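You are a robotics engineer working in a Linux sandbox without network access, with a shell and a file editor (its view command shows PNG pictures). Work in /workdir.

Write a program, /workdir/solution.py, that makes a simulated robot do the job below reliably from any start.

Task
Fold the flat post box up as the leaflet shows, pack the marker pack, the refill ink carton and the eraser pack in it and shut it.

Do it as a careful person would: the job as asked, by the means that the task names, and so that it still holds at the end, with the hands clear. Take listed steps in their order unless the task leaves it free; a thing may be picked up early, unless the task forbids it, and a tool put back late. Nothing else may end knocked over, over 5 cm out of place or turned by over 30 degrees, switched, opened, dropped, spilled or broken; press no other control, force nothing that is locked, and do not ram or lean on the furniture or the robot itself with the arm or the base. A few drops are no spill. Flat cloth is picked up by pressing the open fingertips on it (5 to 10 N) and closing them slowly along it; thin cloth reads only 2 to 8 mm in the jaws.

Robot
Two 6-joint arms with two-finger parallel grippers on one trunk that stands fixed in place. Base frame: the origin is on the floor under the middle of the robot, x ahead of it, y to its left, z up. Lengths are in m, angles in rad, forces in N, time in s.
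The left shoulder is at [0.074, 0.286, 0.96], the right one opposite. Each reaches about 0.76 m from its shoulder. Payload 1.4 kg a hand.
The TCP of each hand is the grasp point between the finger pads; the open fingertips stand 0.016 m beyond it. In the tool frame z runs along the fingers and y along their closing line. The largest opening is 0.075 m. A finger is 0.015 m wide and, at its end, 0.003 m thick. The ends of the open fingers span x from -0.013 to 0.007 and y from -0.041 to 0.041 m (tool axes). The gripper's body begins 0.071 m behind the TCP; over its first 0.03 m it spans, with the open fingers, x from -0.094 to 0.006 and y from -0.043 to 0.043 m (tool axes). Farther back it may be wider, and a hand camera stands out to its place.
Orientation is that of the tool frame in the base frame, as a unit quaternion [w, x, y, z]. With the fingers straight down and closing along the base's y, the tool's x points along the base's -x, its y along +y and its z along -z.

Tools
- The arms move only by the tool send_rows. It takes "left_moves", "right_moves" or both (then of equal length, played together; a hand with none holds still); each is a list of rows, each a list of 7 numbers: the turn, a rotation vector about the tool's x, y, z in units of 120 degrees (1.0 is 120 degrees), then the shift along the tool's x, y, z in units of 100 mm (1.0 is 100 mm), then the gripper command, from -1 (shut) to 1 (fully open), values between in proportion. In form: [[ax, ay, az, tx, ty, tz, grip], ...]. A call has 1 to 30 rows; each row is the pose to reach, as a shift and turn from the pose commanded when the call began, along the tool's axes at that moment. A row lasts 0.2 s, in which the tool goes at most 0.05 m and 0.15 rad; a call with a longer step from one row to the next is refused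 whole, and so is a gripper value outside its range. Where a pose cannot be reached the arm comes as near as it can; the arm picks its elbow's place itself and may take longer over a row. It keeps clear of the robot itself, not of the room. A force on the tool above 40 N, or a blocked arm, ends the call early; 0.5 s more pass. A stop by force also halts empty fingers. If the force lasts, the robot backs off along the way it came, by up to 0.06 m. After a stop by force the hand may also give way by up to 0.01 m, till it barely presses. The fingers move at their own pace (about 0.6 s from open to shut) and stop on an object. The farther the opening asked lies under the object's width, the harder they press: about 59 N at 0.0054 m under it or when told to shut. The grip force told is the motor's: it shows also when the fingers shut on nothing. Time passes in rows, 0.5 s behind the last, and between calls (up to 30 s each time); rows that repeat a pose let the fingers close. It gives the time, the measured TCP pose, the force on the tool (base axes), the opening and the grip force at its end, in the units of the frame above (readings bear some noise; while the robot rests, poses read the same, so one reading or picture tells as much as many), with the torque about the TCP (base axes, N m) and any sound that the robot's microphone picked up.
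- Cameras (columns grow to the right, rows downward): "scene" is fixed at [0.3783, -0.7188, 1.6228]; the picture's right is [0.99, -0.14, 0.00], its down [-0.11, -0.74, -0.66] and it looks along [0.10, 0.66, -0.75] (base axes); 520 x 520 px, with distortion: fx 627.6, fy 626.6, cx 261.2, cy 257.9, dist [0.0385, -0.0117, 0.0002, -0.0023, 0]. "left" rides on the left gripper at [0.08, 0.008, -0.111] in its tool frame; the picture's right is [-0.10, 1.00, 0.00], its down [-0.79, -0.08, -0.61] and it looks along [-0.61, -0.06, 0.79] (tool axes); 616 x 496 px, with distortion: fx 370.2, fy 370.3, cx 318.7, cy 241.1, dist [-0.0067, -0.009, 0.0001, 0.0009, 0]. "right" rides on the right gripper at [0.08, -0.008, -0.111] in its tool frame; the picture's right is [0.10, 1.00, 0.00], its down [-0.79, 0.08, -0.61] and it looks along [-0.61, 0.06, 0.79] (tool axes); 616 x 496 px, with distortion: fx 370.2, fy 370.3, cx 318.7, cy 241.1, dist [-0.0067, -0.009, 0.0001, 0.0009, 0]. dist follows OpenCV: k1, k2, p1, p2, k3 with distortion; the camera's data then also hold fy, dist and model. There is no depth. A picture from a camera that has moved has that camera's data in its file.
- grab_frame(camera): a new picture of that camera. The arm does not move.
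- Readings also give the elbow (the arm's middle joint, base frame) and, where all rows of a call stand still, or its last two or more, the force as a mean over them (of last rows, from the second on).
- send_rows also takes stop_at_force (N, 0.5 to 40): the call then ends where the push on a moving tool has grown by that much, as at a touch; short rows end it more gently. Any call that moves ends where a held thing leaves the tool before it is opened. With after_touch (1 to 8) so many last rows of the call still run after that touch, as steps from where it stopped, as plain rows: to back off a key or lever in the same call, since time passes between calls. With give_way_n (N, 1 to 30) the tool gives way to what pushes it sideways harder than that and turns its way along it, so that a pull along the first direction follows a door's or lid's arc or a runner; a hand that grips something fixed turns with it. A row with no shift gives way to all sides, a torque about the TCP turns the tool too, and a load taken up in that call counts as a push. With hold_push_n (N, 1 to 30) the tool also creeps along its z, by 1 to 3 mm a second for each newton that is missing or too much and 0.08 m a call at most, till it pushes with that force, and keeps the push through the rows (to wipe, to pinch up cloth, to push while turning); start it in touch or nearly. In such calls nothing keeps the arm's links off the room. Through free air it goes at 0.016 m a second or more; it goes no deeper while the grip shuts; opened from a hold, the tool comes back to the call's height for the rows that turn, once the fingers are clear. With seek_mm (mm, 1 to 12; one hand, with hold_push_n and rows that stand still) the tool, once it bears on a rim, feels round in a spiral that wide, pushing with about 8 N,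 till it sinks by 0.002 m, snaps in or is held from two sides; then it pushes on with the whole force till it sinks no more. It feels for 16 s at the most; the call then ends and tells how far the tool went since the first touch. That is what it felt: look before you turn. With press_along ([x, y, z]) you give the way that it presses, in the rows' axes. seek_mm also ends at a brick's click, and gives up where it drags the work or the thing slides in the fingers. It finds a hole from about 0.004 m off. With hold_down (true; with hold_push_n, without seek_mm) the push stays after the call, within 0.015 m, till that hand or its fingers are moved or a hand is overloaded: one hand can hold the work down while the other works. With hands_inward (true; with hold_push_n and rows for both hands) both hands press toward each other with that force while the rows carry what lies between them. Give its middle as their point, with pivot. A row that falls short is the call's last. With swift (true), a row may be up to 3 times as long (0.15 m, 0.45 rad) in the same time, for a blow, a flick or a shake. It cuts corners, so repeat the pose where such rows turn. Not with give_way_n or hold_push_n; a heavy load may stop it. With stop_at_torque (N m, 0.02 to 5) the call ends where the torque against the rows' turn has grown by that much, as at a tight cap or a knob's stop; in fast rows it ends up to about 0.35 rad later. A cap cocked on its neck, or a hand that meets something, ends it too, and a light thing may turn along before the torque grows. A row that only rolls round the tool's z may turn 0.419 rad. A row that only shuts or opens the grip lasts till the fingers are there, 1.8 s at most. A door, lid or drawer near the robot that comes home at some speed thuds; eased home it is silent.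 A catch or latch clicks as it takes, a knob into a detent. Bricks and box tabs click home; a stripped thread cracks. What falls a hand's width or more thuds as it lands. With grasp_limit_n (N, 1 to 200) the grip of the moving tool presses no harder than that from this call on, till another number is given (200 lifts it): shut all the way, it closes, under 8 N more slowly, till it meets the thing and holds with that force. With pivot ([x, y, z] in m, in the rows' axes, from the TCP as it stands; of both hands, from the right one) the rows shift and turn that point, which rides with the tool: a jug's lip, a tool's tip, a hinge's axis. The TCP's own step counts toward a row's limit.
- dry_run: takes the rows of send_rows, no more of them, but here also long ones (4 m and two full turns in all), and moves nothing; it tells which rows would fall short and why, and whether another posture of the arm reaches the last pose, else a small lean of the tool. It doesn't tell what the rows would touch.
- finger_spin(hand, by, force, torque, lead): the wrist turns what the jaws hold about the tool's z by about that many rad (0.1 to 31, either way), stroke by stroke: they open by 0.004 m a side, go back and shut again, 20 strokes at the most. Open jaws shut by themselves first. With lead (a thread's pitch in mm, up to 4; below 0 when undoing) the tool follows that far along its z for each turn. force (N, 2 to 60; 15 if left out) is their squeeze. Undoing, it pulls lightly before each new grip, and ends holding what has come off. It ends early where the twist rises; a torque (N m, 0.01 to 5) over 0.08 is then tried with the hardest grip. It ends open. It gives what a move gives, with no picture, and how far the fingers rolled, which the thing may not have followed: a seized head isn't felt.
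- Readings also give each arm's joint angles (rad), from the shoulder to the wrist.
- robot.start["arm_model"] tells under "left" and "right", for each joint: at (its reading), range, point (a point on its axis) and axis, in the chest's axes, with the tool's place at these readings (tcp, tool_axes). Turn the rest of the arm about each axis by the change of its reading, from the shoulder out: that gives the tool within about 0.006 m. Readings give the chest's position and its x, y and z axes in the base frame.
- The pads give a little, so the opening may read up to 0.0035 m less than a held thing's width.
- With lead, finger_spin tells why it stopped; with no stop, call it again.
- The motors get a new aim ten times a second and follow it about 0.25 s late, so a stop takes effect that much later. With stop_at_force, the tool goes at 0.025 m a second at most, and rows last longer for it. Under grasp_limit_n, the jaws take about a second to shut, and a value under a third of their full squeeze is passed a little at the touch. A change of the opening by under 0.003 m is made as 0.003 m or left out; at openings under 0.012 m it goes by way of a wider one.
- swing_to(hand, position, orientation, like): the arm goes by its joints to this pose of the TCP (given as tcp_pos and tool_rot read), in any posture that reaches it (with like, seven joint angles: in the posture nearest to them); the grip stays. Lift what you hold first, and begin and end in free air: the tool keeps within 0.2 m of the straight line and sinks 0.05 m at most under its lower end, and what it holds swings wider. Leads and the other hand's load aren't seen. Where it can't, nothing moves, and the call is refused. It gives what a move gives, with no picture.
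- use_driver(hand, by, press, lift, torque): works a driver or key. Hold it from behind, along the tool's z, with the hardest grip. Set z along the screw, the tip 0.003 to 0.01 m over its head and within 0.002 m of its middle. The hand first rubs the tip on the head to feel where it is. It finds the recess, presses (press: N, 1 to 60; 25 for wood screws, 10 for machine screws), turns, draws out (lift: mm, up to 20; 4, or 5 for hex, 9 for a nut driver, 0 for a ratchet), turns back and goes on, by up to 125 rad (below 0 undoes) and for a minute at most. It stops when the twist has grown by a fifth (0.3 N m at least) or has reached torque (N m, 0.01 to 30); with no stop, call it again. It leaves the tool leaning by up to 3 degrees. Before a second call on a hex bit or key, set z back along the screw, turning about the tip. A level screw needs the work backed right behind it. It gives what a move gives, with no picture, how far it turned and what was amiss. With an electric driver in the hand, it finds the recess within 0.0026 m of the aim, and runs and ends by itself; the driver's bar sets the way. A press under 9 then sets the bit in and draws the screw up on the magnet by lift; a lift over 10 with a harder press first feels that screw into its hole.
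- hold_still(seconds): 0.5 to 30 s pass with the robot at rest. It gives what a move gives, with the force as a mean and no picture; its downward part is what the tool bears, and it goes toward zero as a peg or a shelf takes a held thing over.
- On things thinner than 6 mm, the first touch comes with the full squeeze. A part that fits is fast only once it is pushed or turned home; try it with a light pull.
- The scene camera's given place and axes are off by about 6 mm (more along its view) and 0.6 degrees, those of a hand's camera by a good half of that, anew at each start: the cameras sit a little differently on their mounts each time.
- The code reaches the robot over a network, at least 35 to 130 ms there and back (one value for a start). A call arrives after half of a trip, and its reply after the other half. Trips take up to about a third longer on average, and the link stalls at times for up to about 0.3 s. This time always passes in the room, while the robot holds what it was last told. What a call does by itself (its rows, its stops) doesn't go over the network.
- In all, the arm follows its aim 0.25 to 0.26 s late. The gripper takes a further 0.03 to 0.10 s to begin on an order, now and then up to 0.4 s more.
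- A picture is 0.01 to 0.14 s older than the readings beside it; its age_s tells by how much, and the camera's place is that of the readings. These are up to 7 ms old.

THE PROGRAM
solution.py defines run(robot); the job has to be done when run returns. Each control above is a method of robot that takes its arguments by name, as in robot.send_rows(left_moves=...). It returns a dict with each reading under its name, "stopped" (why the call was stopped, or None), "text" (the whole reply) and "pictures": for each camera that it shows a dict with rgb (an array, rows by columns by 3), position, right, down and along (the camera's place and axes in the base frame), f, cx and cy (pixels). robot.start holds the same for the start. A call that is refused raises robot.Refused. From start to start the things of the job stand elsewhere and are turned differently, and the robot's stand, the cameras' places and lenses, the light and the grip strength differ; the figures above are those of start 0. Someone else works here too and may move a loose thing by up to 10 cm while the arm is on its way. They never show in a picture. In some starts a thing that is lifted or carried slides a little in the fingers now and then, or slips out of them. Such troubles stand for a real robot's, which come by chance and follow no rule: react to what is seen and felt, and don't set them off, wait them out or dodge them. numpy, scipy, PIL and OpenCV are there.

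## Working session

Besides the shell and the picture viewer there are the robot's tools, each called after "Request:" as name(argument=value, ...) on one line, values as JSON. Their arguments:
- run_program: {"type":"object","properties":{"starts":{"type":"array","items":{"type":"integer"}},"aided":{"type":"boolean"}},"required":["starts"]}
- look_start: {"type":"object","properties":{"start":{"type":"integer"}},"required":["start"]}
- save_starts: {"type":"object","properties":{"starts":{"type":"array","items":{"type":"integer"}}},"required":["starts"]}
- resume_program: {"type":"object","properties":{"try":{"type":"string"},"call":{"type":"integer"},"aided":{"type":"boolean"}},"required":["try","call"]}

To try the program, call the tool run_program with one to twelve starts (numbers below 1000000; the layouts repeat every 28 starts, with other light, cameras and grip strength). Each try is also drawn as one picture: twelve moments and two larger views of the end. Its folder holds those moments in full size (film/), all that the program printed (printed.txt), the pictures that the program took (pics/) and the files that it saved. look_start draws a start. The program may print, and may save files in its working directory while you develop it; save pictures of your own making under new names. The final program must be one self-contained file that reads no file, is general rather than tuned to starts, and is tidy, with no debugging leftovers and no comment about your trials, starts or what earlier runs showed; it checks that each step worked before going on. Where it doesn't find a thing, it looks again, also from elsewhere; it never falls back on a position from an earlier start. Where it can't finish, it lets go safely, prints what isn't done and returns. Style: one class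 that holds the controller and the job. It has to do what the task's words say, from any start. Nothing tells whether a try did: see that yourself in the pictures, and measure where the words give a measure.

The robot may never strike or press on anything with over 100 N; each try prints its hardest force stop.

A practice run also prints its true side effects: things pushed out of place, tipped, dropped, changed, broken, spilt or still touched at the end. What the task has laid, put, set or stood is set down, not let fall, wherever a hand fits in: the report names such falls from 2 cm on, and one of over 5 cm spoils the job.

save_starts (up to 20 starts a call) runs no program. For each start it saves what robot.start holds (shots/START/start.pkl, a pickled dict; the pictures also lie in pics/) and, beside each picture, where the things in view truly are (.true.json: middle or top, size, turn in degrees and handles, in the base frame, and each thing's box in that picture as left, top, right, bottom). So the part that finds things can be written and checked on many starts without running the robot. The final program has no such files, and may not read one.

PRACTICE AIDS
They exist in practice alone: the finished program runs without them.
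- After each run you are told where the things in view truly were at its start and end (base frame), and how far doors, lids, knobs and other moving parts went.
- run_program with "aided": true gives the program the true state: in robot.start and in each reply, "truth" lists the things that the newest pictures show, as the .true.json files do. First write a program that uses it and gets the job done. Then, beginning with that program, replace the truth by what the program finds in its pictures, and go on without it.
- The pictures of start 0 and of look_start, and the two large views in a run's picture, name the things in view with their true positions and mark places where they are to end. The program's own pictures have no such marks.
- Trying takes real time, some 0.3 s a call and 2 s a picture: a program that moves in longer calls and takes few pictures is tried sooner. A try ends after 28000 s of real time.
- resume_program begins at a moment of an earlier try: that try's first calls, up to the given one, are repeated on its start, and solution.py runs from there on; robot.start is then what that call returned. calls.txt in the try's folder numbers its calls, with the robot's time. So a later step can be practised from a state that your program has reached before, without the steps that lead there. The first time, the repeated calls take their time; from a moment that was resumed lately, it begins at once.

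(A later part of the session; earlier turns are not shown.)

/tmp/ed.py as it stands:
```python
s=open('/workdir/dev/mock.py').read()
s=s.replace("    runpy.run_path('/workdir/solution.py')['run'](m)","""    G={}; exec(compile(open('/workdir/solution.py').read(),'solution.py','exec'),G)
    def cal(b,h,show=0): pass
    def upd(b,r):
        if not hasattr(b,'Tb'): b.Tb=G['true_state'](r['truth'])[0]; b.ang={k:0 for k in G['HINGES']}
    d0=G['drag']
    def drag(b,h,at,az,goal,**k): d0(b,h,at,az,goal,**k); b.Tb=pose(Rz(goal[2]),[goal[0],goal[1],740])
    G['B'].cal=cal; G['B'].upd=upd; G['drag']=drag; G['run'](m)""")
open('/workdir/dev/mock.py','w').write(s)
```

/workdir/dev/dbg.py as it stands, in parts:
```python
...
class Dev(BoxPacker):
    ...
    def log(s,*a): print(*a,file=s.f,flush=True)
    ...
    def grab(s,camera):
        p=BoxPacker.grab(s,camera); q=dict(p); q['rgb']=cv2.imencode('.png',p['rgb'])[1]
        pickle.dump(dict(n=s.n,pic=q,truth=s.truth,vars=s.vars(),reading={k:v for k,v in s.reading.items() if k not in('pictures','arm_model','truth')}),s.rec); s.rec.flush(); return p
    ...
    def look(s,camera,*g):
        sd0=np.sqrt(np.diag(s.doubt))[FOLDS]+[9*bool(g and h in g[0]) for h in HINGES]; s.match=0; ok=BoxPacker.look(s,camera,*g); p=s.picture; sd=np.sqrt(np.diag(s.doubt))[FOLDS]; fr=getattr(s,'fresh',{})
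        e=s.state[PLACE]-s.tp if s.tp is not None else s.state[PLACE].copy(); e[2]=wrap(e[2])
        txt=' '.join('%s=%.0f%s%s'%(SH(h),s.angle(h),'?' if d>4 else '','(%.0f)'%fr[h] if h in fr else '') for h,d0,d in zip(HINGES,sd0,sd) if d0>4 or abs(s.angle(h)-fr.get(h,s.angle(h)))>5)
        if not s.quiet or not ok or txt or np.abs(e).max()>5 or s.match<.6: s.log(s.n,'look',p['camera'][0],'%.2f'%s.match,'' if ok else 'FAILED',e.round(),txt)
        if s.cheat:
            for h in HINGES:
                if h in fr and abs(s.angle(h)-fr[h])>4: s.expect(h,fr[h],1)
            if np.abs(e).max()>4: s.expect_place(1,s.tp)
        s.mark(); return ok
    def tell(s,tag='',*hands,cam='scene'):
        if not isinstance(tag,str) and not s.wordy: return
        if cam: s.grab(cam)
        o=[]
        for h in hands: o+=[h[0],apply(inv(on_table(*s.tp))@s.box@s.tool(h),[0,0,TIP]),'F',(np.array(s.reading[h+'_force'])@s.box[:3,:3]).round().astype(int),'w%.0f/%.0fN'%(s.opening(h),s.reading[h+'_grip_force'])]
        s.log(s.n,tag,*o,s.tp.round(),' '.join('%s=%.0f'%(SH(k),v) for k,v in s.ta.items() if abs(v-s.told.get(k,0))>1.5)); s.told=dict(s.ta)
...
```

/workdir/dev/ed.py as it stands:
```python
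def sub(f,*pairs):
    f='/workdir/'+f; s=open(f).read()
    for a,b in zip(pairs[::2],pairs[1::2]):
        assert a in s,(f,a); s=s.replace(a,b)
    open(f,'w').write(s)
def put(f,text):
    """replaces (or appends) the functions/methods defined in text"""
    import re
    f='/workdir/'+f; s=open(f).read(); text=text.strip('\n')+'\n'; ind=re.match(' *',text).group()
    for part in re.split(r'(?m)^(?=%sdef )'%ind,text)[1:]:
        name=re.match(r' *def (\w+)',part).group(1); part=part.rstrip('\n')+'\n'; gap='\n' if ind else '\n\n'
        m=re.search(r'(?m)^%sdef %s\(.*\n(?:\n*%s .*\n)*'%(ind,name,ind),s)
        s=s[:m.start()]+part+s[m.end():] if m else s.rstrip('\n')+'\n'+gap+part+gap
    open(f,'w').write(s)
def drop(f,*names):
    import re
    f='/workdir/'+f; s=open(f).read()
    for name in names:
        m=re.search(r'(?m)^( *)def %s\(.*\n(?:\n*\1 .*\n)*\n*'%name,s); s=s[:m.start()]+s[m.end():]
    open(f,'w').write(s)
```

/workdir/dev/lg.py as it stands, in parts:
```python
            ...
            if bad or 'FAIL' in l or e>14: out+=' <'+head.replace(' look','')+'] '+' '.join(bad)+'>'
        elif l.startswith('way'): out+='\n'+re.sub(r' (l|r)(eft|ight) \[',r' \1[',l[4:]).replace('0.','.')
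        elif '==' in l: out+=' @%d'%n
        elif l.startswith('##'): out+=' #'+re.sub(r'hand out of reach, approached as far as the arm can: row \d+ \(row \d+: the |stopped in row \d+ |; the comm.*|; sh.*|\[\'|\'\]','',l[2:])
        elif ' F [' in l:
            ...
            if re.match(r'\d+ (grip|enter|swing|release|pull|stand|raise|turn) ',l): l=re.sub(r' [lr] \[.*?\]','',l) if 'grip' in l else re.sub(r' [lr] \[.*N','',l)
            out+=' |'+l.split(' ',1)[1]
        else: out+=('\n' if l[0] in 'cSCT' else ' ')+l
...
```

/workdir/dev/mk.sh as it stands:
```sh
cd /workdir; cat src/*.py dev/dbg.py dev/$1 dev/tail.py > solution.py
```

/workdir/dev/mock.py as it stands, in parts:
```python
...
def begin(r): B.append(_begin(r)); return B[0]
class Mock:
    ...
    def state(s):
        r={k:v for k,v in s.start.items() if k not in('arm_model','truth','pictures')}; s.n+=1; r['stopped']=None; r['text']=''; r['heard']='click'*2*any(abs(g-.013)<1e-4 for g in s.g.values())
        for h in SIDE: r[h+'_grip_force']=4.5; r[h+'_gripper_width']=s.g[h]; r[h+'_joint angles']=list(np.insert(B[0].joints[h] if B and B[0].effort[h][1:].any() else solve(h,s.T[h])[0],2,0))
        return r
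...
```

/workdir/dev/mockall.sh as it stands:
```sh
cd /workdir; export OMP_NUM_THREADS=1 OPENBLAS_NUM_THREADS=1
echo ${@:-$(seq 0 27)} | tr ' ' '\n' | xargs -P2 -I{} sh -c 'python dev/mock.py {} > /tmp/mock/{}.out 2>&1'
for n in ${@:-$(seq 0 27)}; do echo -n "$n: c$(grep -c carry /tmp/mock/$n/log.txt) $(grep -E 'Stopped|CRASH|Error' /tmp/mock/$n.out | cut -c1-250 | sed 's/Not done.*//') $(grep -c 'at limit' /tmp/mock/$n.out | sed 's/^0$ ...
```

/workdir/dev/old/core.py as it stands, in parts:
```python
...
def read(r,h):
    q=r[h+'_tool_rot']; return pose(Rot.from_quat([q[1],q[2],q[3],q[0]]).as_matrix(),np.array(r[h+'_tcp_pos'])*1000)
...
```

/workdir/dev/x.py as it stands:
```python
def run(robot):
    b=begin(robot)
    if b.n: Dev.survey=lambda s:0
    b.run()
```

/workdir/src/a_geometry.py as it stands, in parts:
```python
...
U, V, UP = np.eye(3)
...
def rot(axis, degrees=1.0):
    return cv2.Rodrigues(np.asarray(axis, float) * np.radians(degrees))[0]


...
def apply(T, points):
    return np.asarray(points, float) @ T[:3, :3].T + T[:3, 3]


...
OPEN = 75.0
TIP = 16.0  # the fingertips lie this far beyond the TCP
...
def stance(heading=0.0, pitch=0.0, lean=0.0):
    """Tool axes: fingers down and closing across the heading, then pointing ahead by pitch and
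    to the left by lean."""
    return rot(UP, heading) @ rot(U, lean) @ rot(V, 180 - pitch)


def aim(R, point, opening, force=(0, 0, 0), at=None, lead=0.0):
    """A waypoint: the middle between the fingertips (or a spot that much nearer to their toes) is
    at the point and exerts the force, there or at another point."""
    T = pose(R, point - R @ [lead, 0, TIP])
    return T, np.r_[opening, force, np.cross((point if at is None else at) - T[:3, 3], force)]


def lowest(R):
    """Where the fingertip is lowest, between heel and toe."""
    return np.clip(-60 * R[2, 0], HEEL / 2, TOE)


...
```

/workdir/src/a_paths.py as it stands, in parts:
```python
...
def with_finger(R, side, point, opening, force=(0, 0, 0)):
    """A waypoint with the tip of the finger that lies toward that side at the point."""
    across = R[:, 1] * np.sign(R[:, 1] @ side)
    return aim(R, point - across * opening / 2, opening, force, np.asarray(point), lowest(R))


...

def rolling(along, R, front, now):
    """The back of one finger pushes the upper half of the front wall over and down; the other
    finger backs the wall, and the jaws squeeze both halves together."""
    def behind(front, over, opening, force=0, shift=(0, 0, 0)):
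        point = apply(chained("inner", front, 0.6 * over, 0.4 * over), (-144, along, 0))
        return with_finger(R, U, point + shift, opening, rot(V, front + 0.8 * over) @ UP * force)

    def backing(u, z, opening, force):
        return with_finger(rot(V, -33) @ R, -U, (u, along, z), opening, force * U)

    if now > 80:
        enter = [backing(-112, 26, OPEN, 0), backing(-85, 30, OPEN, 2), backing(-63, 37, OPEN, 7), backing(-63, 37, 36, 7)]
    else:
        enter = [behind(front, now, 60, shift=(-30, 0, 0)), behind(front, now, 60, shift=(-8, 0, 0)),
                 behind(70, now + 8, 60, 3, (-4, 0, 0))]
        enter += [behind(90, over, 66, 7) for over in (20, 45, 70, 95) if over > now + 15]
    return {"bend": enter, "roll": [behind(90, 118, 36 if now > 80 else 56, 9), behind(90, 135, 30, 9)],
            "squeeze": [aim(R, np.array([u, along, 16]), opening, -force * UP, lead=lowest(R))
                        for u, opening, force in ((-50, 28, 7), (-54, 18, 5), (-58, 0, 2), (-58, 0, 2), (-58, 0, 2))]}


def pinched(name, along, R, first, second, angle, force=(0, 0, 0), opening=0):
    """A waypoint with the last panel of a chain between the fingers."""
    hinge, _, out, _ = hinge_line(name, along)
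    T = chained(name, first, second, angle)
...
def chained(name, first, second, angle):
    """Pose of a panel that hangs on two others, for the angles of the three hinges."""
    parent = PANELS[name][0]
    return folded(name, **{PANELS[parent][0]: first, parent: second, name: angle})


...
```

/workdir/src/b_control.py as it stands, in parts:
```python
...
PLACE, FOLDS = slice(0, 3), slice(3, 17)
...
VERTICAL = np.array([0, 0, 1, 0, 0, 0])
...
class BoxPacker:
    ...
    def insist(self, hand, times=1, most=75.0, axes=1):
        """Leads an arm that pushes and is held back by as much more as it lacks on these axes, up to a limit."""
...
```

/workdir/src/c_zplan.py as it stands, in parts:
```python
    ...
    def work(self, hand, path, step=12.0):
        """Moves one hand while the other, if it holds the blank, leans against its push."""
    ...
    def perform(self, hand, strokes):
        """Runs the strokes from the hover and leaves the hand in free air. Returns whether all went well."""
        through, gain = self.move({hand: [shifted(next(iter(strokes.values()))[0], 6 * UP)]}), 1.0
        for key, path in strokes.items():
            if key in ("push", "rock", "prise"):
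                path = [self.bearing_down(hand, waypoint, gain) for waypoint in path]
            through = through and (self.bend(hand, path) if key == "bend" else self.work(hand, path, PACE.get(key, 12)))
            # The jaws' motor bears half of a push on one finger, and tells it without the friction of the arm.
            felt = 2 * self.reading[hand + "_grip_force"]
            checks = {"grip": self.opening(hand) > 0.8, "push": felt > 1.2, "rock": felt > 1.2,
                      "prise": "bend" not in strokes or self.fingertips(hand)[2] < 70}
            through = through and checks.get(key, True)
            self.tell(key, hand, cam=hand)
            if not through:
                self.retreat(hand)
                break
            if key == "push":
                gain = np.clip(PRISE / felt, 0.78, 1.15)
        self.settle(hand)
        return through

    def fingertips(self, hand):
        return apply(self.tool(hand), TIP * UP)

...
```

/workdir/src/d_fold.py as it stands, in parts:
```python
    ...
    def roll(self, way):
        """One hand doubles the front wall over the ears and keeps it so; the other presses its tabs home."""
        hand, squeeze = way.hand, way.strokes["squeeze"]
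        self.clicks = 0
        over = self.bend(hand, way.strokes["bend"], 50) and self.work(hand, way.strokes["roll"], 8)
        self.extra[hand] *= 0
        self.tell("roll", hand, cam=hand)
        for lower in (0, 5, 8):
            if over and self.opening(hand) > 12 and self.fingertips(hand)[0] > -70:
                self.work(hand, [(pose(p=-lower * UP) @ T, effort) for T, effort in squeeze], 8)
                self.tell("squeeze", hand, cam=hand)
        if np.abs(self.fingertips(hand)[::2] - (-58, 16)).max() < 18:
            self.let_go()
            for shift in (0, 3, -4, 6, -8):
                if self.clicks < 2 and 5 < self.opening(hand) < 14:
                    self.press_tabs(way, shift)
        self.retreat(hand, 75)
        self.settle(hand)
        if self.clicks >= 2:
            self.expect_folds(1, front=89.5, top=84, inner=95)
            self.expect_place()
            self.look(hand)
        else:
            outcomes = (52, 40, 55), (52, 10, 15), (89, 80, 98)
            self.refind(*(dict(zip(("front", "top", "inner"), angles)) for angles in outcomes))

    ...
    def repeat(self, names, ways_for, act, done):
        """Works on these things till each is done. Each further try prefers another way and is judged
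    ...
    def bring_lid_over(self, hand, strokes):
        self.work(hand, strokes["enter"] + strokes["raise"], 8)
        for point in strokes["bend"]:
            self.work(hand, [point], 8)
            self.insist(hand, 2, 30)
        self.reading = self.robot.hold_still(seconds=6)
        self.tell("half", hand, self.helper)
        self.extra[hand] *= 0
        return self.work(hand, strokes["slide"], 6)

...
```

```bash
cd /workdir && tail -1 runs/080_start*/calls.txt && python - <<'E'
exec(open('dev/ed.py').read())
put('src/a_paths.py','''
def rolling(along, R, front, now):
    """The back of one finger pushes the upper half of the front wall over, then straight down, as a wall
    that is pushed in swings the ears into its way. The other finger backs the wall, and the jaws
    squeeze both halves together."""
    def behind(front, over, opening, force=0, ahead=0):
        point = apply(chained("inner", front, 0.6 * over, 0.4 * over), (np.interp(over, (60, 120), (-147, -144)), along, 0))
        return with_finger(R, U, point + ahead * U, opening, rot(V, front + 0.85 * over) @ UP * force)

    def backing(u, z, opening, force):
        return with_finger(rot(V, -33) @ R, -U, (u, along, z), opening, force * U)

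    if now > 80:
        bend = [backing(-112, 26, OPEN, 0), backing(-85, 30, OPEN, 2), backing(-63, 37, OPEN, 7), backing(-63, 37, 36, 7)]
        roll = [behind(90, 118, 36, 9)]
    else:
        bend = [behind(front, now, 60, ahead=-30), behind(front, now, 60, ahead=-8), behind(70, now + 8, 60)]
        bend += [behind(90, over, 66, 7, ahead) for over, ahead in ((20, 10), (45, 8), (68, 4), (95, 0))
                 if now + 15 < over <= max(now + 42, 68)]
        roll = [behind(90, 95, 66, 9), behind(90, 118, 56, 9)]
    return {"bend": bend, "roll": roll + [behind(90, 135, 32, 9)],
            "squeeze": [aim(R, np.array([u, along, 16]), opening, -force * UP, lead=lowest(R))
                        for u, opening, force in ((-50, 28, 7), (-54, 18, 5), (-58, 0, 2), (-58, 0, 2), (-58, 0, 2))]}
''')
put('src/c_zplan.py','''
    def bend(self, hand, path, most=75.0, axes=1, step=8, last=2):
        """Follows a path against a stiff crease. Returns whether there was no stop."""
        return all(self.work(hand, [point], step) and self.insist(hand, last if point is path[-1] else 2 * point[1][1:].any(), most, axes)
                   for point in path)
''')
sub('src/c_zplan.py','self.bend(hand, path) if key','self.bend(hand, path, last=4) if key')
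sub('src/d_fold.py','''        over = self.bend(hand, way.strokes["bend"], 50) and self.work(hand, way.strokes["roll"], 8)
        self.extra[hand] *= 0
''','''        over = self.bend(hand, way.strokes["bend"], 45)
        self.extra[hand] *= 0
        self.tell("over", hand, cam=hand)
        over = over and self.bend(hand, way.strokes["roll"], 25, VERTICAL) and self.fingertips(hand)[2] < 48
        self.extra[hand] *= 0
''')
E
cat > dev/y_roll.py <<'E'
def run(robot):
    b=begin(robot); b.quiet=False
    b.repeat(["inner"], b.roll_ways, b.roll, lambda *_: b.clicks >= 2); b.log('ROLLED')
E
sh dev/mk.sh y_roll.py; python dev/mock.py 080_start8 363 | tail; python - <<'E'
exec(open('/workdir/dev/lib.py').read())
for now in (0,10,30,52,54,79,80,95):
    s=rolling(0,stance(90),49,now); print(now,{k:[(apply(T,[0,np.sign(T[0,1])*e[0]/2,TIP])[::2].round().tolist(),e[1:4:2].round().tolist()) for T,e in v] for k,v in s.items() if k!='squeeze'})
E
```

```text
resumed 080_start8 363
way inner right [ 0.  -0.6 -0.8]
365 == inner
call 369 arms gap 9
call 370 arms gap 1
call 371 arms gap 3
ROLLED
 mock ok 381 calls 23.6 s
0 {'bend': [([-147.0, 63.0], [0.0, 0.0]), ([-125.0, 63.0], [0.0, 0.0]), ([-91.0, 80.0], [3.0, 1.0]), ([-52.0, 82.0], [7.0, -2.0]), ([-40.0, 76.0], [6.0, -4.0]), ([-32.0, 65.0], [4.0, -6.0]), ([-28.0, 52.0], [2.0, -7.0])], 'roll': [([-30.0, 40.0], [-1.0, -9.0]), ([-34.0, 32.0], [-3.0, -9.0])]}
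10 {'bend': [([-142.0, 66.0], [0.0, 0.0]), ([-120.0, 66.0], [0.0, 0.0]), ([-85.0, 81.0], [3.0, 0.0]), ([-40.0, 76.0], [6.0, -4.0]), ([-32.0, 65.0], [4.0, -6.0]), ([-28.0, 52.0], [2.0, -7.0])], 'roll': [([-30.0, 40.0], [-1.0, -9.0]), ([-34.0, 32.0], [-3.0, -9.0])]}
30 {'bend': [([-132.0, 71.0], [0.0, 0.0]), ([-110.0, 71.0], [0.0, 0.0]), ([-75.0, 80.0], [3.0, -1.0]), ([-32.0, 65.0], [4.0, -6.0]), ([-28.0, 52.0], [2.0, -7.0])], 'roll': [([-30.0, 40.0], [-1.0, -9.0]), ([-34.0, 32.0], [-3.0, -9.0])]}
52 {'bend': [([-120.0, 72.0], [0.0, -0.0]), ([-98.0, 72.0], [0.0, -0.0]), ([-64.0, 75.0], [3.0, -1.0]), ([-32.0, 65.0], [4.0, -6.0]), ([-28.0, 52.0], [2.0, -7.0])], 'roll': [([-30.0, 40.0], [-1.0, -9.0]), ([-34.0, 32.0], [-3.0, -9.0])]}
54 {'bend': [([-119.0, 72.0], [0.0, -0.0]), ([-97.0, 72.0], [0.0, -0.0]), ([-63.0, 74.0], [3.0, -1.0]), ([-32.0, 65.0], [4.0, -6.0]), ([-28.0, 52.0], [2.0, -7.0])], 'roll': [([-30.0, 40.0], [-1.0, -9.0]), ([-34.0, 32.0], [-3.0, -9.0])]}
79 {'bend': [([-106.0, 67.0], [0.0, -0.0]), ([-84.0, 67.0], [0.0, -0.0]), ([-54.0, 64.0], [2.0, -2.0]), ([-28.0, 52.0], [2.0, -7.0])], 'roll': [([-30.0, 40.0], [-1.0, -9.0]), ([-34.0, 32.0], [-3.0, -9.0])]}
80 {'bend': [([-106.0, 67.0], [0.0, -0.0]), ([-84.0, 67.0], [0.0, -0.0]), ([-53.0, 64.0], [2.0, -2.0])], 'roll': [([-30.0, 40.0], [-1.0, -9.0]), ([-34.0, 32.0], [-3.0, -9.0])]}
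95 {'bend': [([-49.0, 67.0], [0.0, 0.0]), ([-22.0, 71.0], [2.0, 0.0]), ([-0.0, 78.0], [7.0, 0.0]), ([-33.0, 57.0], [7.0, 0.0])], 'roll': [([-30.0, 40.0], [-1.0, -9.0]), ([-34.0, 32.0], [-3.0, -9.0])]}tail: option used in invalid context -- 1
```

```bash
cd /workdir && tail -qn1 runs/080_start*/calls.txt; python - <<'E'
exec(open('dev/ed.py').read())
put('src/a_paths.py','''
def rolling(along, R, front, now):
    """The back of one finger pushes the upper half of the front wall over, then straight down, as a wall
    that is pushed in swings the ears into its way. The other finger backs the wall, and the jaws
    squeeze both halves together."""
    def behind(front, over, opening, force=0, ahead=0):
        point = apply(chained("inner", front, 0.6 * over, 0.4 * over), (np.interp(over, (60, 120), (-148, -144)), along, 0))
        return with_finger(R, U, point + ahead * U, opening, rot(V, front + 0.85 * over) @ UP * force)

    def backing(u, z, opening, force):
        return with_finger(rot(V, -33) @ R, -U, (u, along, z), opening, force * U)

    if now > 80:
        bend = [backing(-112, 26, OPEN, 0), backing(-85, 30, OPEN, 2), backing(-63, 37, OPEN, 7), backing(-63, 37, 36, 7)]
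        roll = [behind(90, 118, 36, 9)]
    else:
        bend = [behind(front, now, 60, ahead=-30), behind(front, now, 60, ahead=-8), behind(70, now + 8, 60)]
        bend += [behind(90, over, 66, 7, ahead) for over, ahead in ((20, 10), (45, 8), (68, 4), (90, 0))
                 if now + 10 <= over <= max(now + 35, 68)]
        roll = [behind(90, 95, 66, 9), behind(90, 118, 56, 9)]
    return {"bend": bend, "roll": roll + [behind(90, 135, 32, 9)],
            "squeeze": [aim(R, np.array([u, along, 16]), opening, -force * UP, lead=lowest(R))
                        for u, opening, force in ((-50, 28, 7), (-54, 18, 5), (-58, 0, 2), (-58, 0, 2), (-58, 0, 2))]}
''')
put('src/c_zplan.py','''
    def bend(self, hand, path, most=75.0, axes=1, step=8, last=2):
        """Follows a path against a stiff crease. Returns whether there was no stop."""
        return all(self.work(hand, [point], step) and self.insist(hand, last if point is path[-1] else 2 * point[1][1:].any(), most, axes)
                   for point in path)
''')
sub('src/c_zplan.py','self.bend(hand, path) if key','self.bend(hand, path, last=4) if key')
sub('src/d_fold.py','''        over = self.bend(hand, way.strokes["bend"], 50) and self.work(hand, way.strokes["roll"], 8)
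        self.extra[hand] *= 0
''','''        over = self.bend(hand, way.strokes["bend"], 45)
        self.extra[hand] *= 0
        self.tell("over", hand, cam=hand)
        over = over and self.bend(hand, way.strokes["roll"], 25, VERTICAL) and self.fingertips(hand)[2] < 48
        self.extra[hand] *= 0
''')
E
sh dev/mk.sh y_roll.py; python dev/mock.py 080_start8 363 | tail; python - <<'E'
exec(open('/workdir/dev/lib.py').read())
for now in (0,10,30,52,56,59,80):
    s=rolling(0,stance(90),49,now); print(now,[(*apply(T,[0,np.sign(T[0,1])*e[0]/2,TIP])[::2].round().astype(int).tolist(),*e[1:4:2].round().astype(int).tolist()) for T,e in s['bend'][2:]+s['roll'][:1]])
E
```

```text
751 1550.7 s send_rows
690 1322.6 s send_rows
965 2088.1 s send_rows
1015 2122.5 s send_rows
resumed 080_start8 363
way inner right [ 0.  -0.6 -0.8]
365 == inner
call 369 arms gap 7
call 370 arms gap -1
call 371 arms gap 6
ROLLED
 mock ok 382 calls 23.6 s
0 [(-88, 84, 0, 0), (-41, 86, 7, -2), (-29, 79, 5, -4), (-25, 68, 4, -6), (-27, 52, 1, -9)]
10 [(-82, 85, 0, 0), (-41, 86, 7, -2), (-29, 79, 5, -4), (-25, 68, 4, -6), (-27, 52, 1, -9)]
30 [(-69, 84, 0, 0), (-29, 79, 5, -4), (-25, 68, 4, -6), (-27, 52, 1, -9)]
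52 [(-57, 78, 0, 0), (-25, 68, 4, -6), (-27, 52, 1, -9)]
56 [(-55, 76, 0, 0), (-25, 68, 4, -6), (-27, 55, 2, -7), (-27, 52, 1, -9)]
59 [(-54, 75, 0, 0), (-27, 55, 2, -7), (-27, 52, 1, -9)]
80 [(-47, 65, 0, 0), (-27, 55, 2, -7), (-27, 52, 1, -9)]
```

```bash
cd /workdir; head -12 runs/080_start4/calls.txt; python - <<'E'
import numpy as np
for s in (1,4,7,8):
    L=[l.split() for l in open(f'/workdir/runs/080_start{s}/calls.txt')]
    t=np.array([float(l[1]) for l in L]); d=np.diff(np.r_[0,t]); k=np.array([l[3] for l in L]); prev=np.r_[['x'],k[:-1]]
    print(s,t[-1],'grabs',(k=='grab_frame').sum(),d[k=='grab_frame'].sum().round(),'rows after grab',((k!='grab_frame')&(prev=='grab_frame')).sum(),d[(k!='grab_frame')&(prev=='grab_frame')].sum().round(),'big',(d>10).sum(),d[d>10].sum().round(),np.sort(d)[-25:].round())
E
ls -la --time-style=full-iso runs/080_start*/log.txt runs/079_start4/log.txt runs/094*/log.txt; nproc
```

```text
1 4.0 s send_rows
2 7.6 s send_rows
3 7.7 s grab_frame
4 11.3 s send_rows
5 15.0 s send_rows
6 15.0 s grab_frame
7 15.6 s grab_frame
8 16.5 s grab_frame
9 16.9 s grab_frame
10 17.4 s grab_frame
11 17.4 s grab_frame
12 26.4 s send_rows
1 1550.7 grabs 201 14.0 rows after grab 182 655.0 big 6 95.0 [ 7.  7.  7.  7.  7.  7.  7.  7.  7.  7.  8.  8.  8.  8.  8.  8.  9.  9.
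 10. 10. 11. 12. 20. 21. 21.]
4 1322.6 grabs 193 18.0 rows after grab 170 563.0 big 4 53.0 [ 7.  7.  7.  7.  7.  7.  7.  7.  7.  7.  7.  7.  7.  8.  8.  8.  8.  9.
  9.  9. 10. 10. 11. 11. 21.]
7 2088.1 grabs 266 44.0 rows after grab 242 873.0 big 6 118.0 [ 8.  8.  8.  8.  8.  8.  8.  8.  8.  8.  8.  8.  9.  9.  9.  9.  9.  9.
 10. 14. 21. 21. 21. 21. 21.]
8 2122.5 grabs 273 14.0 rows after grab 249 909.0 big 6 113.0 [ 7.  7.  7.  8.  8.  8.  8.  8.  8.  8.  8.  8.  8.  9.  9.  9.  9. 10.
 10. 10. 20. 20. 21. 21. 21.]
-rw-r--r-- 1 agent agent  1272 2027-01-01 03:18:13.817579766 +0000 runs/079_start4/log.txt
-rw-r--r-- 1 agent agent 14017 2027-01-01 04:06:45.417686182 +0000 runs/080_start1/log.txt
-rw-r--r-- 1 agent agent 13874 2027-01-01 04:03:23.101678788 +0000 runs/080_start4/log.txt
-rw-r--r-- 1 agent agent 22546 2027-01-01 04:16:49.381708257 +0000 runs/080_start7/log.txt
-rw-r--r-- 1 agent agent 21662 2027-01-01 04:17:03.777708783 +0000 runs/080_start8/log.txt
-rw-r--r-- 1 agent agent   705 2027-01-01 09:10:05.090351366 +0000 runs/094_start8/log.txt
2
```

```bash
cd /workdir && python - <<'E'
exec(open('dev/ed.py').read())
sub('dev/dbg.py','''        if cam: s.grab(cam)
''','''        if tag in('swing','enter','pull','stand','raise','turn','release') or tag=='grip' and s.opening(hands[0])>.8: return
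        if cam: s.grab(cam)
        if not s.truth: s.tp=s.state[PLACE].copy()
''','e=s.state[PLACE]-s.tp if s.tp is not None else s.state[PLACE].copy()','e=s.state[PLACE]-s.tp if s.truth and s.tp is not None else s.state[PLACE].copy()')
sub('src/d_fold.py','''        for point in strokes["bend"]:
            self.work(hand, [point], 8)
            self.insist(hand, 2, 30)
''','''        self.bend(hand, strokes["bend"], 30)
''','''        for point in strokes["bend"]:
            self.work(hand, [point], 5)
            self.insist(hand, 2, 25, VERTICAL)
            self.tell("tuck", hand)
''','''        self.bend(hand, strokes["bend"], 25, VERTICAL, 5)
        self.tell("tuck", hand)
''')
E
sh dev/mk.sh x.py; time sh dev/mockall.sh
```

```text
Still running in the background as job /tmp/bash_jobs.1000/b563c94bb405 (pid 17993).
```

```bash
cd /workdir; cat /tmp/bash_jobs.1000/b563c94bb405/std*; ps aux --sort=-%cpu | head -4 | cut -c1-150
```

```text
real	10m3.249s
user	18m16.330s
sys	0m50.111s
0: c9  | 1: c10  | 2: c9  | 3: c9  | 4: c8  | 5: c9  | 6: c7  | 7: c12  | 8: c9  | 9: c8  | 10: c9  | 11: c9  | 12: c6  | 13: c7  | 14: c12  | 15: c7  | 16: c8  | 17: c8  | 18: c9  | 19: c8  | 20: c9  | 21: c8  | 22: c9  | 23: c9  | 24: c12  | 25: c7  | 26: c11  | 27: c9  | USER       PID %CPU %MEM    VSZ   RSS TTY      STAT START   TIME COMMAND
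root     16147  0.2  0.0      0     0 ?        I    06:15   0:30 [kdamond.0]
root         1  0.2  0.3  67156 14620 ?        S<Ll  2026   3:44 /process_api --firecracker-init --addr 0.0.0.0:2024 --max-ws-buffer-size 32768 --bloc
```

Request:
run_program(starts=[0,21,3,5], aided=true)

```text
start 0: the program ran to its end; ended at 1122 s after 512 calls; force stops 0; side effects: none; picture: runs/095_start0/film.png
truly, at the start (base frame, m): flat post box middle [0.441, 0.028, 0.741], turned -80.0 degrees; marker pack middle [0.481, -0.239, 0.758], turned 106.0 degrees; flat post box inside top [0.442, 0.029, 0.743], turned -80.0 degrees; refill ink carton middle [0.568, -0.238, 0.76], turned 99.0 degrees; eraser pack middle [0.639, -0.19, 0.757], turned 111.0 degrees; flat post box inner wall middle [0.303, 0.005, 0.741], turned to -0.0 degrees (shut 90.0, open 0.0); flat post box wall top middle [0.329, 0.009, 0.741], turned to -0.0 degrees (shut 90.0, open 0.0); flat post box front wall middle [0.356, 0.014, 0.741], turned to -0.0 degrees (shut 90.0, open 0.0); flat post box left front ear middle [0.335, 0.128, 0.741], turned to -0.0 degrees (shut 90.0, open 0.0); flat post box right front ear middle [0.374, -0.1, 0.741], turned to -0.0 degrees (shut 90.0, open 0.0); flat post box left side middle [0.421, 0.142, 0.741], turned to 0.0 degrees (shut 90.0, open 0.0); flat post box right side middle [0.46, -0.086, 0.741], turned to 0.0 degrees (shut 90.0, open 0.0); flat post box back wall middle [0.525, 0.043, 0.741], turned to -0.0 degrees (shut 90.0, open 0.0); flat post box left back ear middle [0.505, 0.156, 0.741], turned to 0.0 degrees (shut 90.0, open 0.0); flat post box right back ear middle [0.544, -0.071, 0.741], turned to 0.0 degrees (shut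 90.0, open 0.0); flat post box lid middle [0.605, 0.056, 0.741], turned to -0.0 degrees (shut 90.0, open 0.0)
truly, at the end (base frame, m): flat post box middle [0.465, -0.014, 0.741], turned 22.0 degrees; marker pack middle [0.45, 0.016, 0.752], turned 24.0 degrees; flat post box inside top [0.464, -0.013, 0.743], turned 22.0 degrees; refill ink carton middle [0.44, -0.045, 0.754], turned 21.0 degrees; eraser pack middle [0.513, -0.006, 0.751], turned -157.0 degrees
truly, parts that move: flat post box inner wall turns from 90 (shut) to 0 (open) degrees: -0 at the start, -4.1 to 108.8 on the way, 97.7 at the end; flat post box wall top turns from 90 (shut) to 0 (open) degrees: -0 at the start, -0.1 to 97.4 on the way, 81.3 at the end; flat post box front wall turns from 90 (shut) to 0 (open) degrees: -0 at the start, -0 to 90.8 on the way, 89.5 at the end; flat post box left front ear turns from 90 (shut) to 0 (open) degrees: -0 at the start, -73.4 to 162.3 on the way, 89.6 at the end; flat post box right front ear turns from 90 (shut) to 0 (open) degrees: -0 at the start, -31.8 to 161.8 on the way, 89.6 at the end; flat post box left side turns from 90 (shut) to 0 (open) degrees: 0 at the start, 0 to 159.8 on the way, 89.8 at the end; flat post box right side turns from 90 (shut) to 0 (open) degrees: 0 at the start, 0 to 148 on the way, 89.8 at the end; flat post box back wall turns from 90 (shut) to 0 (open) degrees: -0 at the start, -2.6 to 90.6 on the way, 87.6 at the end

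start 21: the program ran to its end; ended at 1265 s after 558 calls; force stops 0; side effects: none; picture: runs/095_start21/film.png
truly, at the start (base frame, m): flat post box middle [0.452, 0.276, 0.741], turned -82.0 degrees; marker pack middle [0.333, -0.051, 0.758], turned 105.0 degrees; flat post box inside top [0.454, 0.276, 0.743], turned -82.0 degrees; refill ink carton middle [0.42, -0.052, 0.76], turned 98.0 degrees; eraser pack middle [0.492, -0.005, 0.757], turned 110.0 degrees; flat post box inner wall middle [0.313, 0.257, 0.741], turned to -0.0 degrees (shut 90.0, open 0.0); flat post box wall top middle [0.34, 0.261, 0.741], turned to -0.0 degrees (shut 90.0, open 0.0); flat post box front wall middle [0.367, 0.264, 0.741], turned to -0.0 degrees (shut 90.0, open 0.0); flat post box right front ear middle [0.381, 0.15, 0.741], turned to -0.0 degrees (shut 90.0, open 0.0); flat post box right side middle [0.468, 0.161, 0.741], turned to 0.0 degrees (shut 90.0, open 0.0); flat post box left front ear middle [0.35, 0.379, 0.741], turned to -0.0 degrees (shut 90.0, open 0.0); flat post box left side middle [0.436, 0.391, 0.741], turned to 0.0 degrees (shut 90.0, open 0.0); flat post box back wall middle [0.537, 0.288, 0.741], turned to -0.0 degrees (shut 90.0, open 0.0); flat post box right back ear middle [0.552, 0.173, 0.741], turned to 0.0 degrees (shut 90.0, open 0.0); flat post box left back ear middle [0.521, 0.402, 0.741], turned to 0.0 degrees (shut 90.0, open 0.0); goods work board middle [0.416, -0.032, 0.744], turned 103.0 degrees
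truly, at the end (base frame, m): flat post box middle [0.38, 0.145, 0.741], turned 13.0 degrees; flat post box back wall middle [0.365, 0.206, 0.766], turned to 87.6 degrees (shut 90.0, open 0.0); flat post box left back ear middle [0.304, 0.187, 0.765], turned to 89.4 degrees (shut 90.0, open 0.0); flat post box lid middle [0.378, 0.152, 0.786], turned to 95.8 degrees (shut 90.0, open 0.0)
truly, parts that move: flat post box inner wall turns from 90 (shut) to 0 (open) degrees: -0 at the start, -3.5 to 110.9 on the way, 90.8 at the end; flat post box wall top turns from 90 (shut) to 0 (open) degrees: -0 at the start, -0.1 to 97 on the way, 88.4 at the end; flat post box front wall turns from 90 (shut) to 0 (open) degrees: -0 at the start, -1.7 to 93 on the way, 89.4 at the end; flat post box right front ear turns from 90 (shut) to 0 (open) degrees: -0 at the start, -47.8 to 161.9 on the way, 89.6 at the end; flat post box right side turns from 90 (shut) to 0 (open) degrees: 0 at the start, 0 to 152.6 on the way, 89.8 at the end; flat post box left front ear turns from 90 (shut) to 0 (open) degrees: -0 at the start, -75 to 155.4 on the way, 89.6 at the end; flat post box left side turns from 90 (shut) to 0 (open) degrees: 0 at the start, 0 to 160 on the way, 90.2 at the end; flat post box back wall turns from 90 (shut) to 0 (open) degrees: -0 at the start, -1.5 to 90.6 on the way, 87.6 at the end

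start 3: the program ran to its end; ended at 2316 s after 1038 calls; force stops 1, the hardest at 40 N; side effects: none; picture: runs/095_start3/film.png
truly, at the start (base frame, m): flat post box middle [0.338, 0.033, 0.741], turned -58.0 degrees; marker pack middle [0.539, -0.243, 0.758], turned -72.0 degrees; flat post box inside top [0.339, 0.033, 0.743], turned -58.0 degrees; refill ink carton middle [0.452, -0.248, 0.76], turned -79.0 degrees; eraser pack middle [0.384, -0.299, 0.757], turned -67.0 degrees; flat post box front wall middle [0.265, -0.013, 0.741], turned to -0.0 degrees (shut 90.0, open 0.0); flat post box wall top middle [0.242, -0.028, 0.741], turned to -0.0 degrees (shut 90.0, open 0.0); flat post box inner wall middle [0.219, -0.042, 0.741], turned to -0.0 degrees (shut 90.0, open 0.0); flat post box left front ear middle [0.202, 0.084, 0.741], turned to -0.0 degrees (shut 90.0, open 0.0); flat post box left side middle [0.276, 0.13, 0.741], turned to 0.0 degrees (shut 90.0, open 0.0); flat post box back wall middle [0.41, 0.078, 0.741], turned to -0.0 degrees (shut 90.0, open 0.0); flat post box right front ear middle [0.325, -0.112, 0.741], turned to -0.0 degrees (shut 90.0, open 0.0); flat post box right side middle [0.399, -0.065, 0.741], turned to 0.0 degrees (shut 90.0, open 0.0); flat post box left back ear middle [0.348, 0.176, 0.741], turned to 0.0 degrees (shut 90.0, open 0.0); flat post box right back ear middle [0.471, -0.02, 0.741], turned to 0.0 degrees (shut 90.0, open 0.0); flat post box lid middle [0.478, 0.121, 0.741], turned to -0.0 degrees (shut 90.0, open 0.0)
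truly, at the end (base frame, m): flat post box middle [0.331, -0.104, 0.741], turned -12.0 degrees; goods work board middle [0.459, -0.275, 0.744], turned -74.0 degrees; flat post box wall top middle [0.319, -0.162, 0.79], turned to 76.2 degrees (shut 90.0, open 0.0); flat post box front wall middle [0.318, -0.165, 0.766], turned to 89.6 degrees (shut 90.0, open 0.0); flat post box inner wall middle [0.319, -0.158, 0.767], turned to 102.7 degrees (shut 90.0, open 0.0); flat post box left front ear middle [0.257, -0.149, 0.766], turned to 89.6 degrees (shut 90.0, open 0.0)
truly, parts that move: flat post box front wall turns from 90 (shut) to 0 (open) degrees: -0 at the start, -0.9 to 92.7 on the way, 89.6 at the end; flat post box wall top turns from 90 (shut) to 0 (open) degrees: -0 at the start, -0.7 to 80.5 on the way, 76.2 at the end; flat post box inner wall turns from 90 (shut) to 0 (open) degrees: -0 at the start, -1.2 to 124.9 on the way, 102.7 at the end; flat post box left front ear turns from 90 (shut) to 0 (open) degrees: -0 at the start, -31 to 161 on the way, 89.6 at the end; flat post box left side turns from 90 (shut) to 0 (open) degrees: 0 at the start, 0 to 147.8 on the way, 89.2 at the end; flat post box back wall turns from 90 (shut) to 0 (open) degrees: -0 at the start, -1.2 to 90.6 on the way, 52 at the end; flat post box right front ear turns from 90 (shut) to 0 (open) degrees: -0 at the start, -72.1 to 151.6 on the way, 89.6 at the end; flat post box right side turns from 90 (shut) to 0 (open) degrees: 0 at the start, 0 to 159.7 on the way, 91.6 at the end

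start 5: the program ran to its end; ended at 1285 s after 587 calls; force stops 0; side effects: none; picture: runs/095_start5/film.png
truly, at the start (base frame, m): flat post box middle [0.427, 0.128, 0.741], turned -108.0 degrees; marker pack middle [0.42, -0.138, 0.758], turned -13.0 degrees; flat post box inside top [0.429, 0.128, 0.743], turned -108.0 degrees; refill ink carton middle [0.378, -0.215, 0.76], turned -20.0 degrees; eraser pack middle [0.386, -0.3, 0.757], turned -8.0 degrees; flat post box front wall middle [0.346, 0.155, 0.741], turned to -0.0 degrees (shut 90.0, open 0.0); flat post box wall top middle [0.32, 0.163, 0.741], turned to -0.0 degrees (shut 90.0, open 0.0); flat post box inner wall middle [0.294, 0.171, 0.741], turned to -0.0 degrees (shut 90.0, open 0.0); flat post box right front ear middle [0.309, 0.045, 0.741], turned to -0.0 degrees (shut 90.0, open 0.0); flat post box right side middle [0.392, 0.018, 0.741], turned to 0.0 degrees (shut 90.0, open 0.0); flat post box left front ear middle [0.379, 0.265, 0.741], turned to -0.0 degrees (shut 90.0, open 0.0); goods work board middle [0.398, -0.22, 0.744], turned -15.0 degrees; flat post box left side middle [0.463, 0.238, 0.741], turned to 0.0 degrees (shut 90.0, open 0.0); flat post box back wall middle [0.509, 0.102, 0.741], turned to -0.0 degrees (shut 90.0, open 0.0); flat post box right back ear middle [0.473, -0.008, 0.741], turned to 0.0 degrees (shut 90.0, open 0.0); flat post box left back ear middle [0.544, 0.212, 0.741], turned to 0.0 degrees (shut 90.0, open 0.0)
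truly, at the end (base frame, m): flat post box middle [0.387, 0.041, 0.741], turned 6.0 degrees; goods work board middle [0.398, -0.221, 0.744], turned -15.0 degrees
truly, parts that move: flat post box front wall turns from 90 (shut) to 0 (open) degrees: -0 at the start, -1.2 to 92.1 on the way, 89.4 at the end; flat post box wall top turns from 90 (shut) to 0 (open) degrees: -0 at the start, -0.1 to 97.5 on the way, 82.6 at the end; flat post box inner wall turns from 90 (shut) to 0 (open) degrees: -0 at the start, -0 to 110.7 on the way, 96.5 at the end; flat post box right front ear turns from 90 (shut) to 0 (open) degrees: -0 at the start, -16.7 to 161.4 on the way, 89.6 at the end; flat post box right side turns from 90 (shut) to 0 (open) degrees: 0 at the start, 0 to 142.3 on the way, 89.8 at the end; flat post box left front ear turns from 90 (shut) to 0 (open) degrees: -0 at the start, -63.7 to 151 on the way, 89.6 at the end; flat post box left side turns from 90 (shut) to 0 (open) degrees: 0 at the start, 0 to 157.5 on the way, 89.8 at the end; flat post box back wall turns from 90 (shut) to 0 (open) degrees: -0 at the start, -3.5 to 90.6 on the way, 87.6 at the end
```

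```bash
cd /workdir; python - <<'E'
exec(open('dev/ed.py').read())
sub('dev/lg.py',"        elif l.startswith('way'): out+='\\n'+re.sub(r' (l|r)(eft|ight) \\[',r' \\1[',l[4:]).replace('0.','.')",
"        elif l.startswith('way'): out+='\\n'+(re.sub(r' (l|r)(eft|ight) \\[.*',r' \\1',l[4:]) if a==0 else re.sub(r' (l|r)(eft|ight) \\[',r' \\1[',l[4:]).replace('0.','.'))\n        elif a==0 and (l.startswith('carry') or ' reach ' in l and '#' not in l or ' spot ' in l and ' in ' not in l or re.match(r'\\d+ (slid|touch|catch|fence|hop|land) ',l)): out+=' c'*(l[0]=='c')",
"            out+=' |'+l.split(' ',1)[1]","            if a==0 and re.match(r'\\d+ (push|rock|bend|press) ',l): l=re.sub(r' [lr] \\[.*?\\] w\\d+/',' ',l)\n            out+=' |'+l.split(' ',1)[1]")
E
python dev/lg.py '095:3' | cut -c1-900 | head -60
```

```text
### 095_start3
right side r @19 |push 7N |rock 5N rs=6 |prise r [3 -69 50] w44/2N rs=86 |bend 2N rfe=-72 rs=160 rbe=-72 <48 r 0.75 [3 7 0] rfe=-15?(-34)> c
left side l @65 |push 3N rfe=-34 rs=86 rbe=-34 # 69 (left hand): the force on the tool passed its limit at 40 N (the readings are from after the |rock 0N # 71 (right hand): the arm was blocked (hand on something outside)
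left side l @83 |push 3N |rock 4N |prise l [19 83 61] w44/0N ls=89 |bend 0N ls=41 <107 l 0.86 [-4 9 0] lbe=-15?(1)>
left side l @111 |bend 4N lfe=-31 ls=148 lbe=-31 <138 l 0.81 [1 6 0] lbe=-6(-12)>
left back ear l @147 <153 l 0.79 [-1 9 1] ls=76(84)> c
right front ear l @173
right back ear l @188 c
left front ear r @212
front r <226 r 0.60 [-2 7 0] ls=84(90)> @227 |push 7N lfe=85 ls=90 rfe=82 lbe=85 rbe=84 |rock 5N front=2 |prise r [-81 -12 87] w44/1N front=52 top=9 inner=8 lfe=89 ls=92 rs=85
front r @239 |bend 57N front=88 top=2 inner=4 rfe=89 rs=84 <251 r 0.68 [2 6 -0] top=10?(3)> c <255 l 0.75 [0 9 0] inner=-0?(6)>
inner r @267 |over r [-56 15 78] w65/0N front=91 top=35 inner=16 lfe=97 ls=83 rfe=100 |roll r [-73 -13 56] w32/0N front=86 top=28 inner=9 lfe=89 rfe=89 288 REFIND <294 l 0.76 [-3 6 0] top=11?(19)>
inner r @301 |over r [-52 -5 82] w65/0N front=91 top=37 inner=13 lfe=96 rfe=96 |roll r [-70 -26 57] w32/0N front=89 top=28 inner=7 lfe=91 rfe=91 322 REFIND <328 l 0.74 [-3 6 0] top=11?(20)>
inner r @335 |over r [-56 7 78] w65/0N front=91 top=37 inner=13 lfe=95 rfe=95 |roll r [-68 -19 56] w32/0N top=28 inner=7 rfe=94 356 REFIND c
inner l @378 |over l [-48 -23 66] w66/0N front=62 top=21 lfe=85 rfe=86 rs=86 |roll l [-61 -31 40] w32/0N front=68 |squeeze l [-63 -27 42] w3/57N front=82 top=14 inner=-1 lfe=88 rs=81 399 REFIND <406 l 0.69 [-3 7 0] front=58(52)>
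inner l @415 |over l [-59 -23 72] w66/0N front=92 top=44 inner=18 lfe=99 rfe=100 |roll l [-41 -24 34] w44/56N front=84 top=0 inner=114 lfe=89 ls=84 rfe=89 rs=84 |squeeze l [-40 -22 33] w44/58N |squeeze l [-41 -22 32] w44/57N |squeeze l [-42 -22 31] w43/58N inner=117 437 REFIND <442 s 0.77 [-3 7 0] top=32?(9) inner=45?(63)>
inner l @454 |over l [-53 -26 59] w66/0N front=53 top=14 inner=69 lfe=85 ls=84 rfe=84 |roll l [-79 -31 40] w32/2N front=37 top=16 inner=73 471 REFIND <477 s 0.78 [-3 7 0] top=36?(14) inner=50?(69)> c
inner l @495 |over l [-56 -25 58] w66/0N front=53 top=14 inner=69 |roll l [-79 -28 41] w32/1N front=37 top=16 inner=72 512 REFIND c
inner r @533 |over r [-46 12 53] w36/1N front=91 top=14 inner=70 lfe=92 rfe=93 |roll r [-48 26 37] w33/0N front=89 top=25 inner=106 lfe=89 rfe=90 |squeeze r [-53 20 29] w9/56N front=91 top=52 inner=125 ls=87 rs=87 <553 l 0.82 [-3 6 0] top=73(58) inner=109(121)> |seat l [-47 -60 55] w6/0N r [-53 19 29] w11/3N inner=115 |seat l [-46 -60 54] w6/1N r [-52 19 29] w13/1N top=64 inner=106 # 566 heard: click, click |seat l [-45 -60 51] w6/1N r [-55 20 29] w12/0N top=80 inner=98 c
back l @584 |push l w45/6N |rock l w45/4N |prise l w44/1N back=28 lid=30 flap=4
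back l @597 c
left wing r @621 |bend r w74/0N back=0 lid=3 lw=85 flap=56 |press r w18/2N lid=0 lw=172 c
right wing l @650 |bend l w73/0N inner=100 lw=94 rw=83 |press l w20/1N rw=172
marker pack r <668 r 0.77 [-4 6 0] top=85(78)> @669 |lower r [26 -2 6] w41/15N 682 REFIND 687 spot marker l [0 8 1] in [22 4 12] -1 0
refill ink carton r @693 |lower r [-18 33 7] w25/9N 706 REFIND 711 spot marker l [0 8 1] in [25 4 12] -2 0 711 spot refill l [0 6 3] in [-18 36 14] 0 0 c
eraser pack r @723 |lower r [-19 -38 6] w33/9N 736 REFIND 741 spot eraser r [1 8 -2] in [-17 -36 11] 1 0 741 spot marker r [-1 6 0] in [32 5 12] 2 0 741 spot refill r [-1 6 -2] in [-17 36 14] 1 0 c <748 r 0.66 [-1 8 -1] inner=96(103)>
lid l @755 |half l [41 1 76] w0/39N r [-42 42 50] w7/0N top=76 inner=103 back=90 lbe=90 rbe=90 lid=46 flap=56 <768 r 0.00 FAILED [-47 48 -3] back=85(64) lid=57(21) flap=54?(48)> |tuck r [72 38 58] w55/0N back=46 lid=21 flap=43 |home r [1 47 24] w66/0N 795 REFIND
lid l @808 |half l [42 0 76] w0/44N r [-45 -7 52] w6/0N back=90 rbe=90 lid=46 <820 r 0.65 [1 3 0] back=84(90) lid=53(46)> |tuck r [-8 -1 57] w55/2N back=86 lid=82 flap=112 |home r [-48 -6 54] w66/0N lid=90 flap=15 845 REFIND <851 r 0.71 [-1 7 0] flap=32(26)> c <853 r 0.60 [-3 6 0] back=54(29)> <858 r 0.53 [-3 9 0] back=54(21) lw=92(78)>
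back l # 863 left arm would meet the other arm 863 REFIND
back l # 875 left arm would meet the other arm 875 REFIND
back l @889 |grip w0/44N back=22 rbe=84 lid=51 lw=78 flap=33 <894 l 0.57 [-1 10 0] lid=34(51) flap=81(33)>
lid l <902 l 0.00 FAILED [0 3 -1] > 902 REFIND
lid l <915 l 0.00 FAILED [-2 5 -1] > @916 |half l [23 -1 77] w0/39N r [-51 -34 52] w7/0N back=80 rs=92 lbe=89 rbe=114 lid=73 lw=24 rw=151 <932 r 0.51 [-13 1 1] back=86(77) lid=56(69) lw=92(36)> |tuck r [-25 33 75] w55/1N lid=89 lw=17 flap=66 |home r [-72 32 59] w66/0N back=66 lid=102 lw=-5 flap=-24 958 REFIND <965 r 0.58 [-1 7 0] lid=75(58) flap=43(-0) lw=92(24) rw=92(102)>
lid l <967 r 0.47 [-1 6 0] back=71(39)> <971 l 0.00 FAILED [-2 5 -0] > 971 REFIND <975 s 0.00 FAILED [-3 5 -1] >
lid l <983 l 0.00 FAILED [-2 4 -0] > @984 |half l [24 -4 63] w0/43N r [-52 -33 52] w8/0N back=91 rbe=122 lid=76 lw=6 flap=-37 rw=163 <998 r 0.67 [-3 5 0] flap=33(-6) lw=92(8) rw=92(162)> |tuck r [-0 3 61] w55/0N back=87 lid=92 lw=-17 flap=-17 rw=100 |home r [-65 4 50] w66/0N back=87 lid=92 lw=-18 flap=-26 1021 REFIND <1027 r 0.60 [-1 7 0] back=70(52) lw=92(6) rw=92(99)> c <1030 l 0.00 FAILED [45 33 -29] back=70(59)> 1030 REFIND <1032 s 0.00 FAILED [44 33 -29] > <1034 r 0.00 FAILED [45 33 -29] > <1037 l 0.00 FAILED [45 33 -29] >
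Stopped: lost sight of the box Not done: shutting the box.
```

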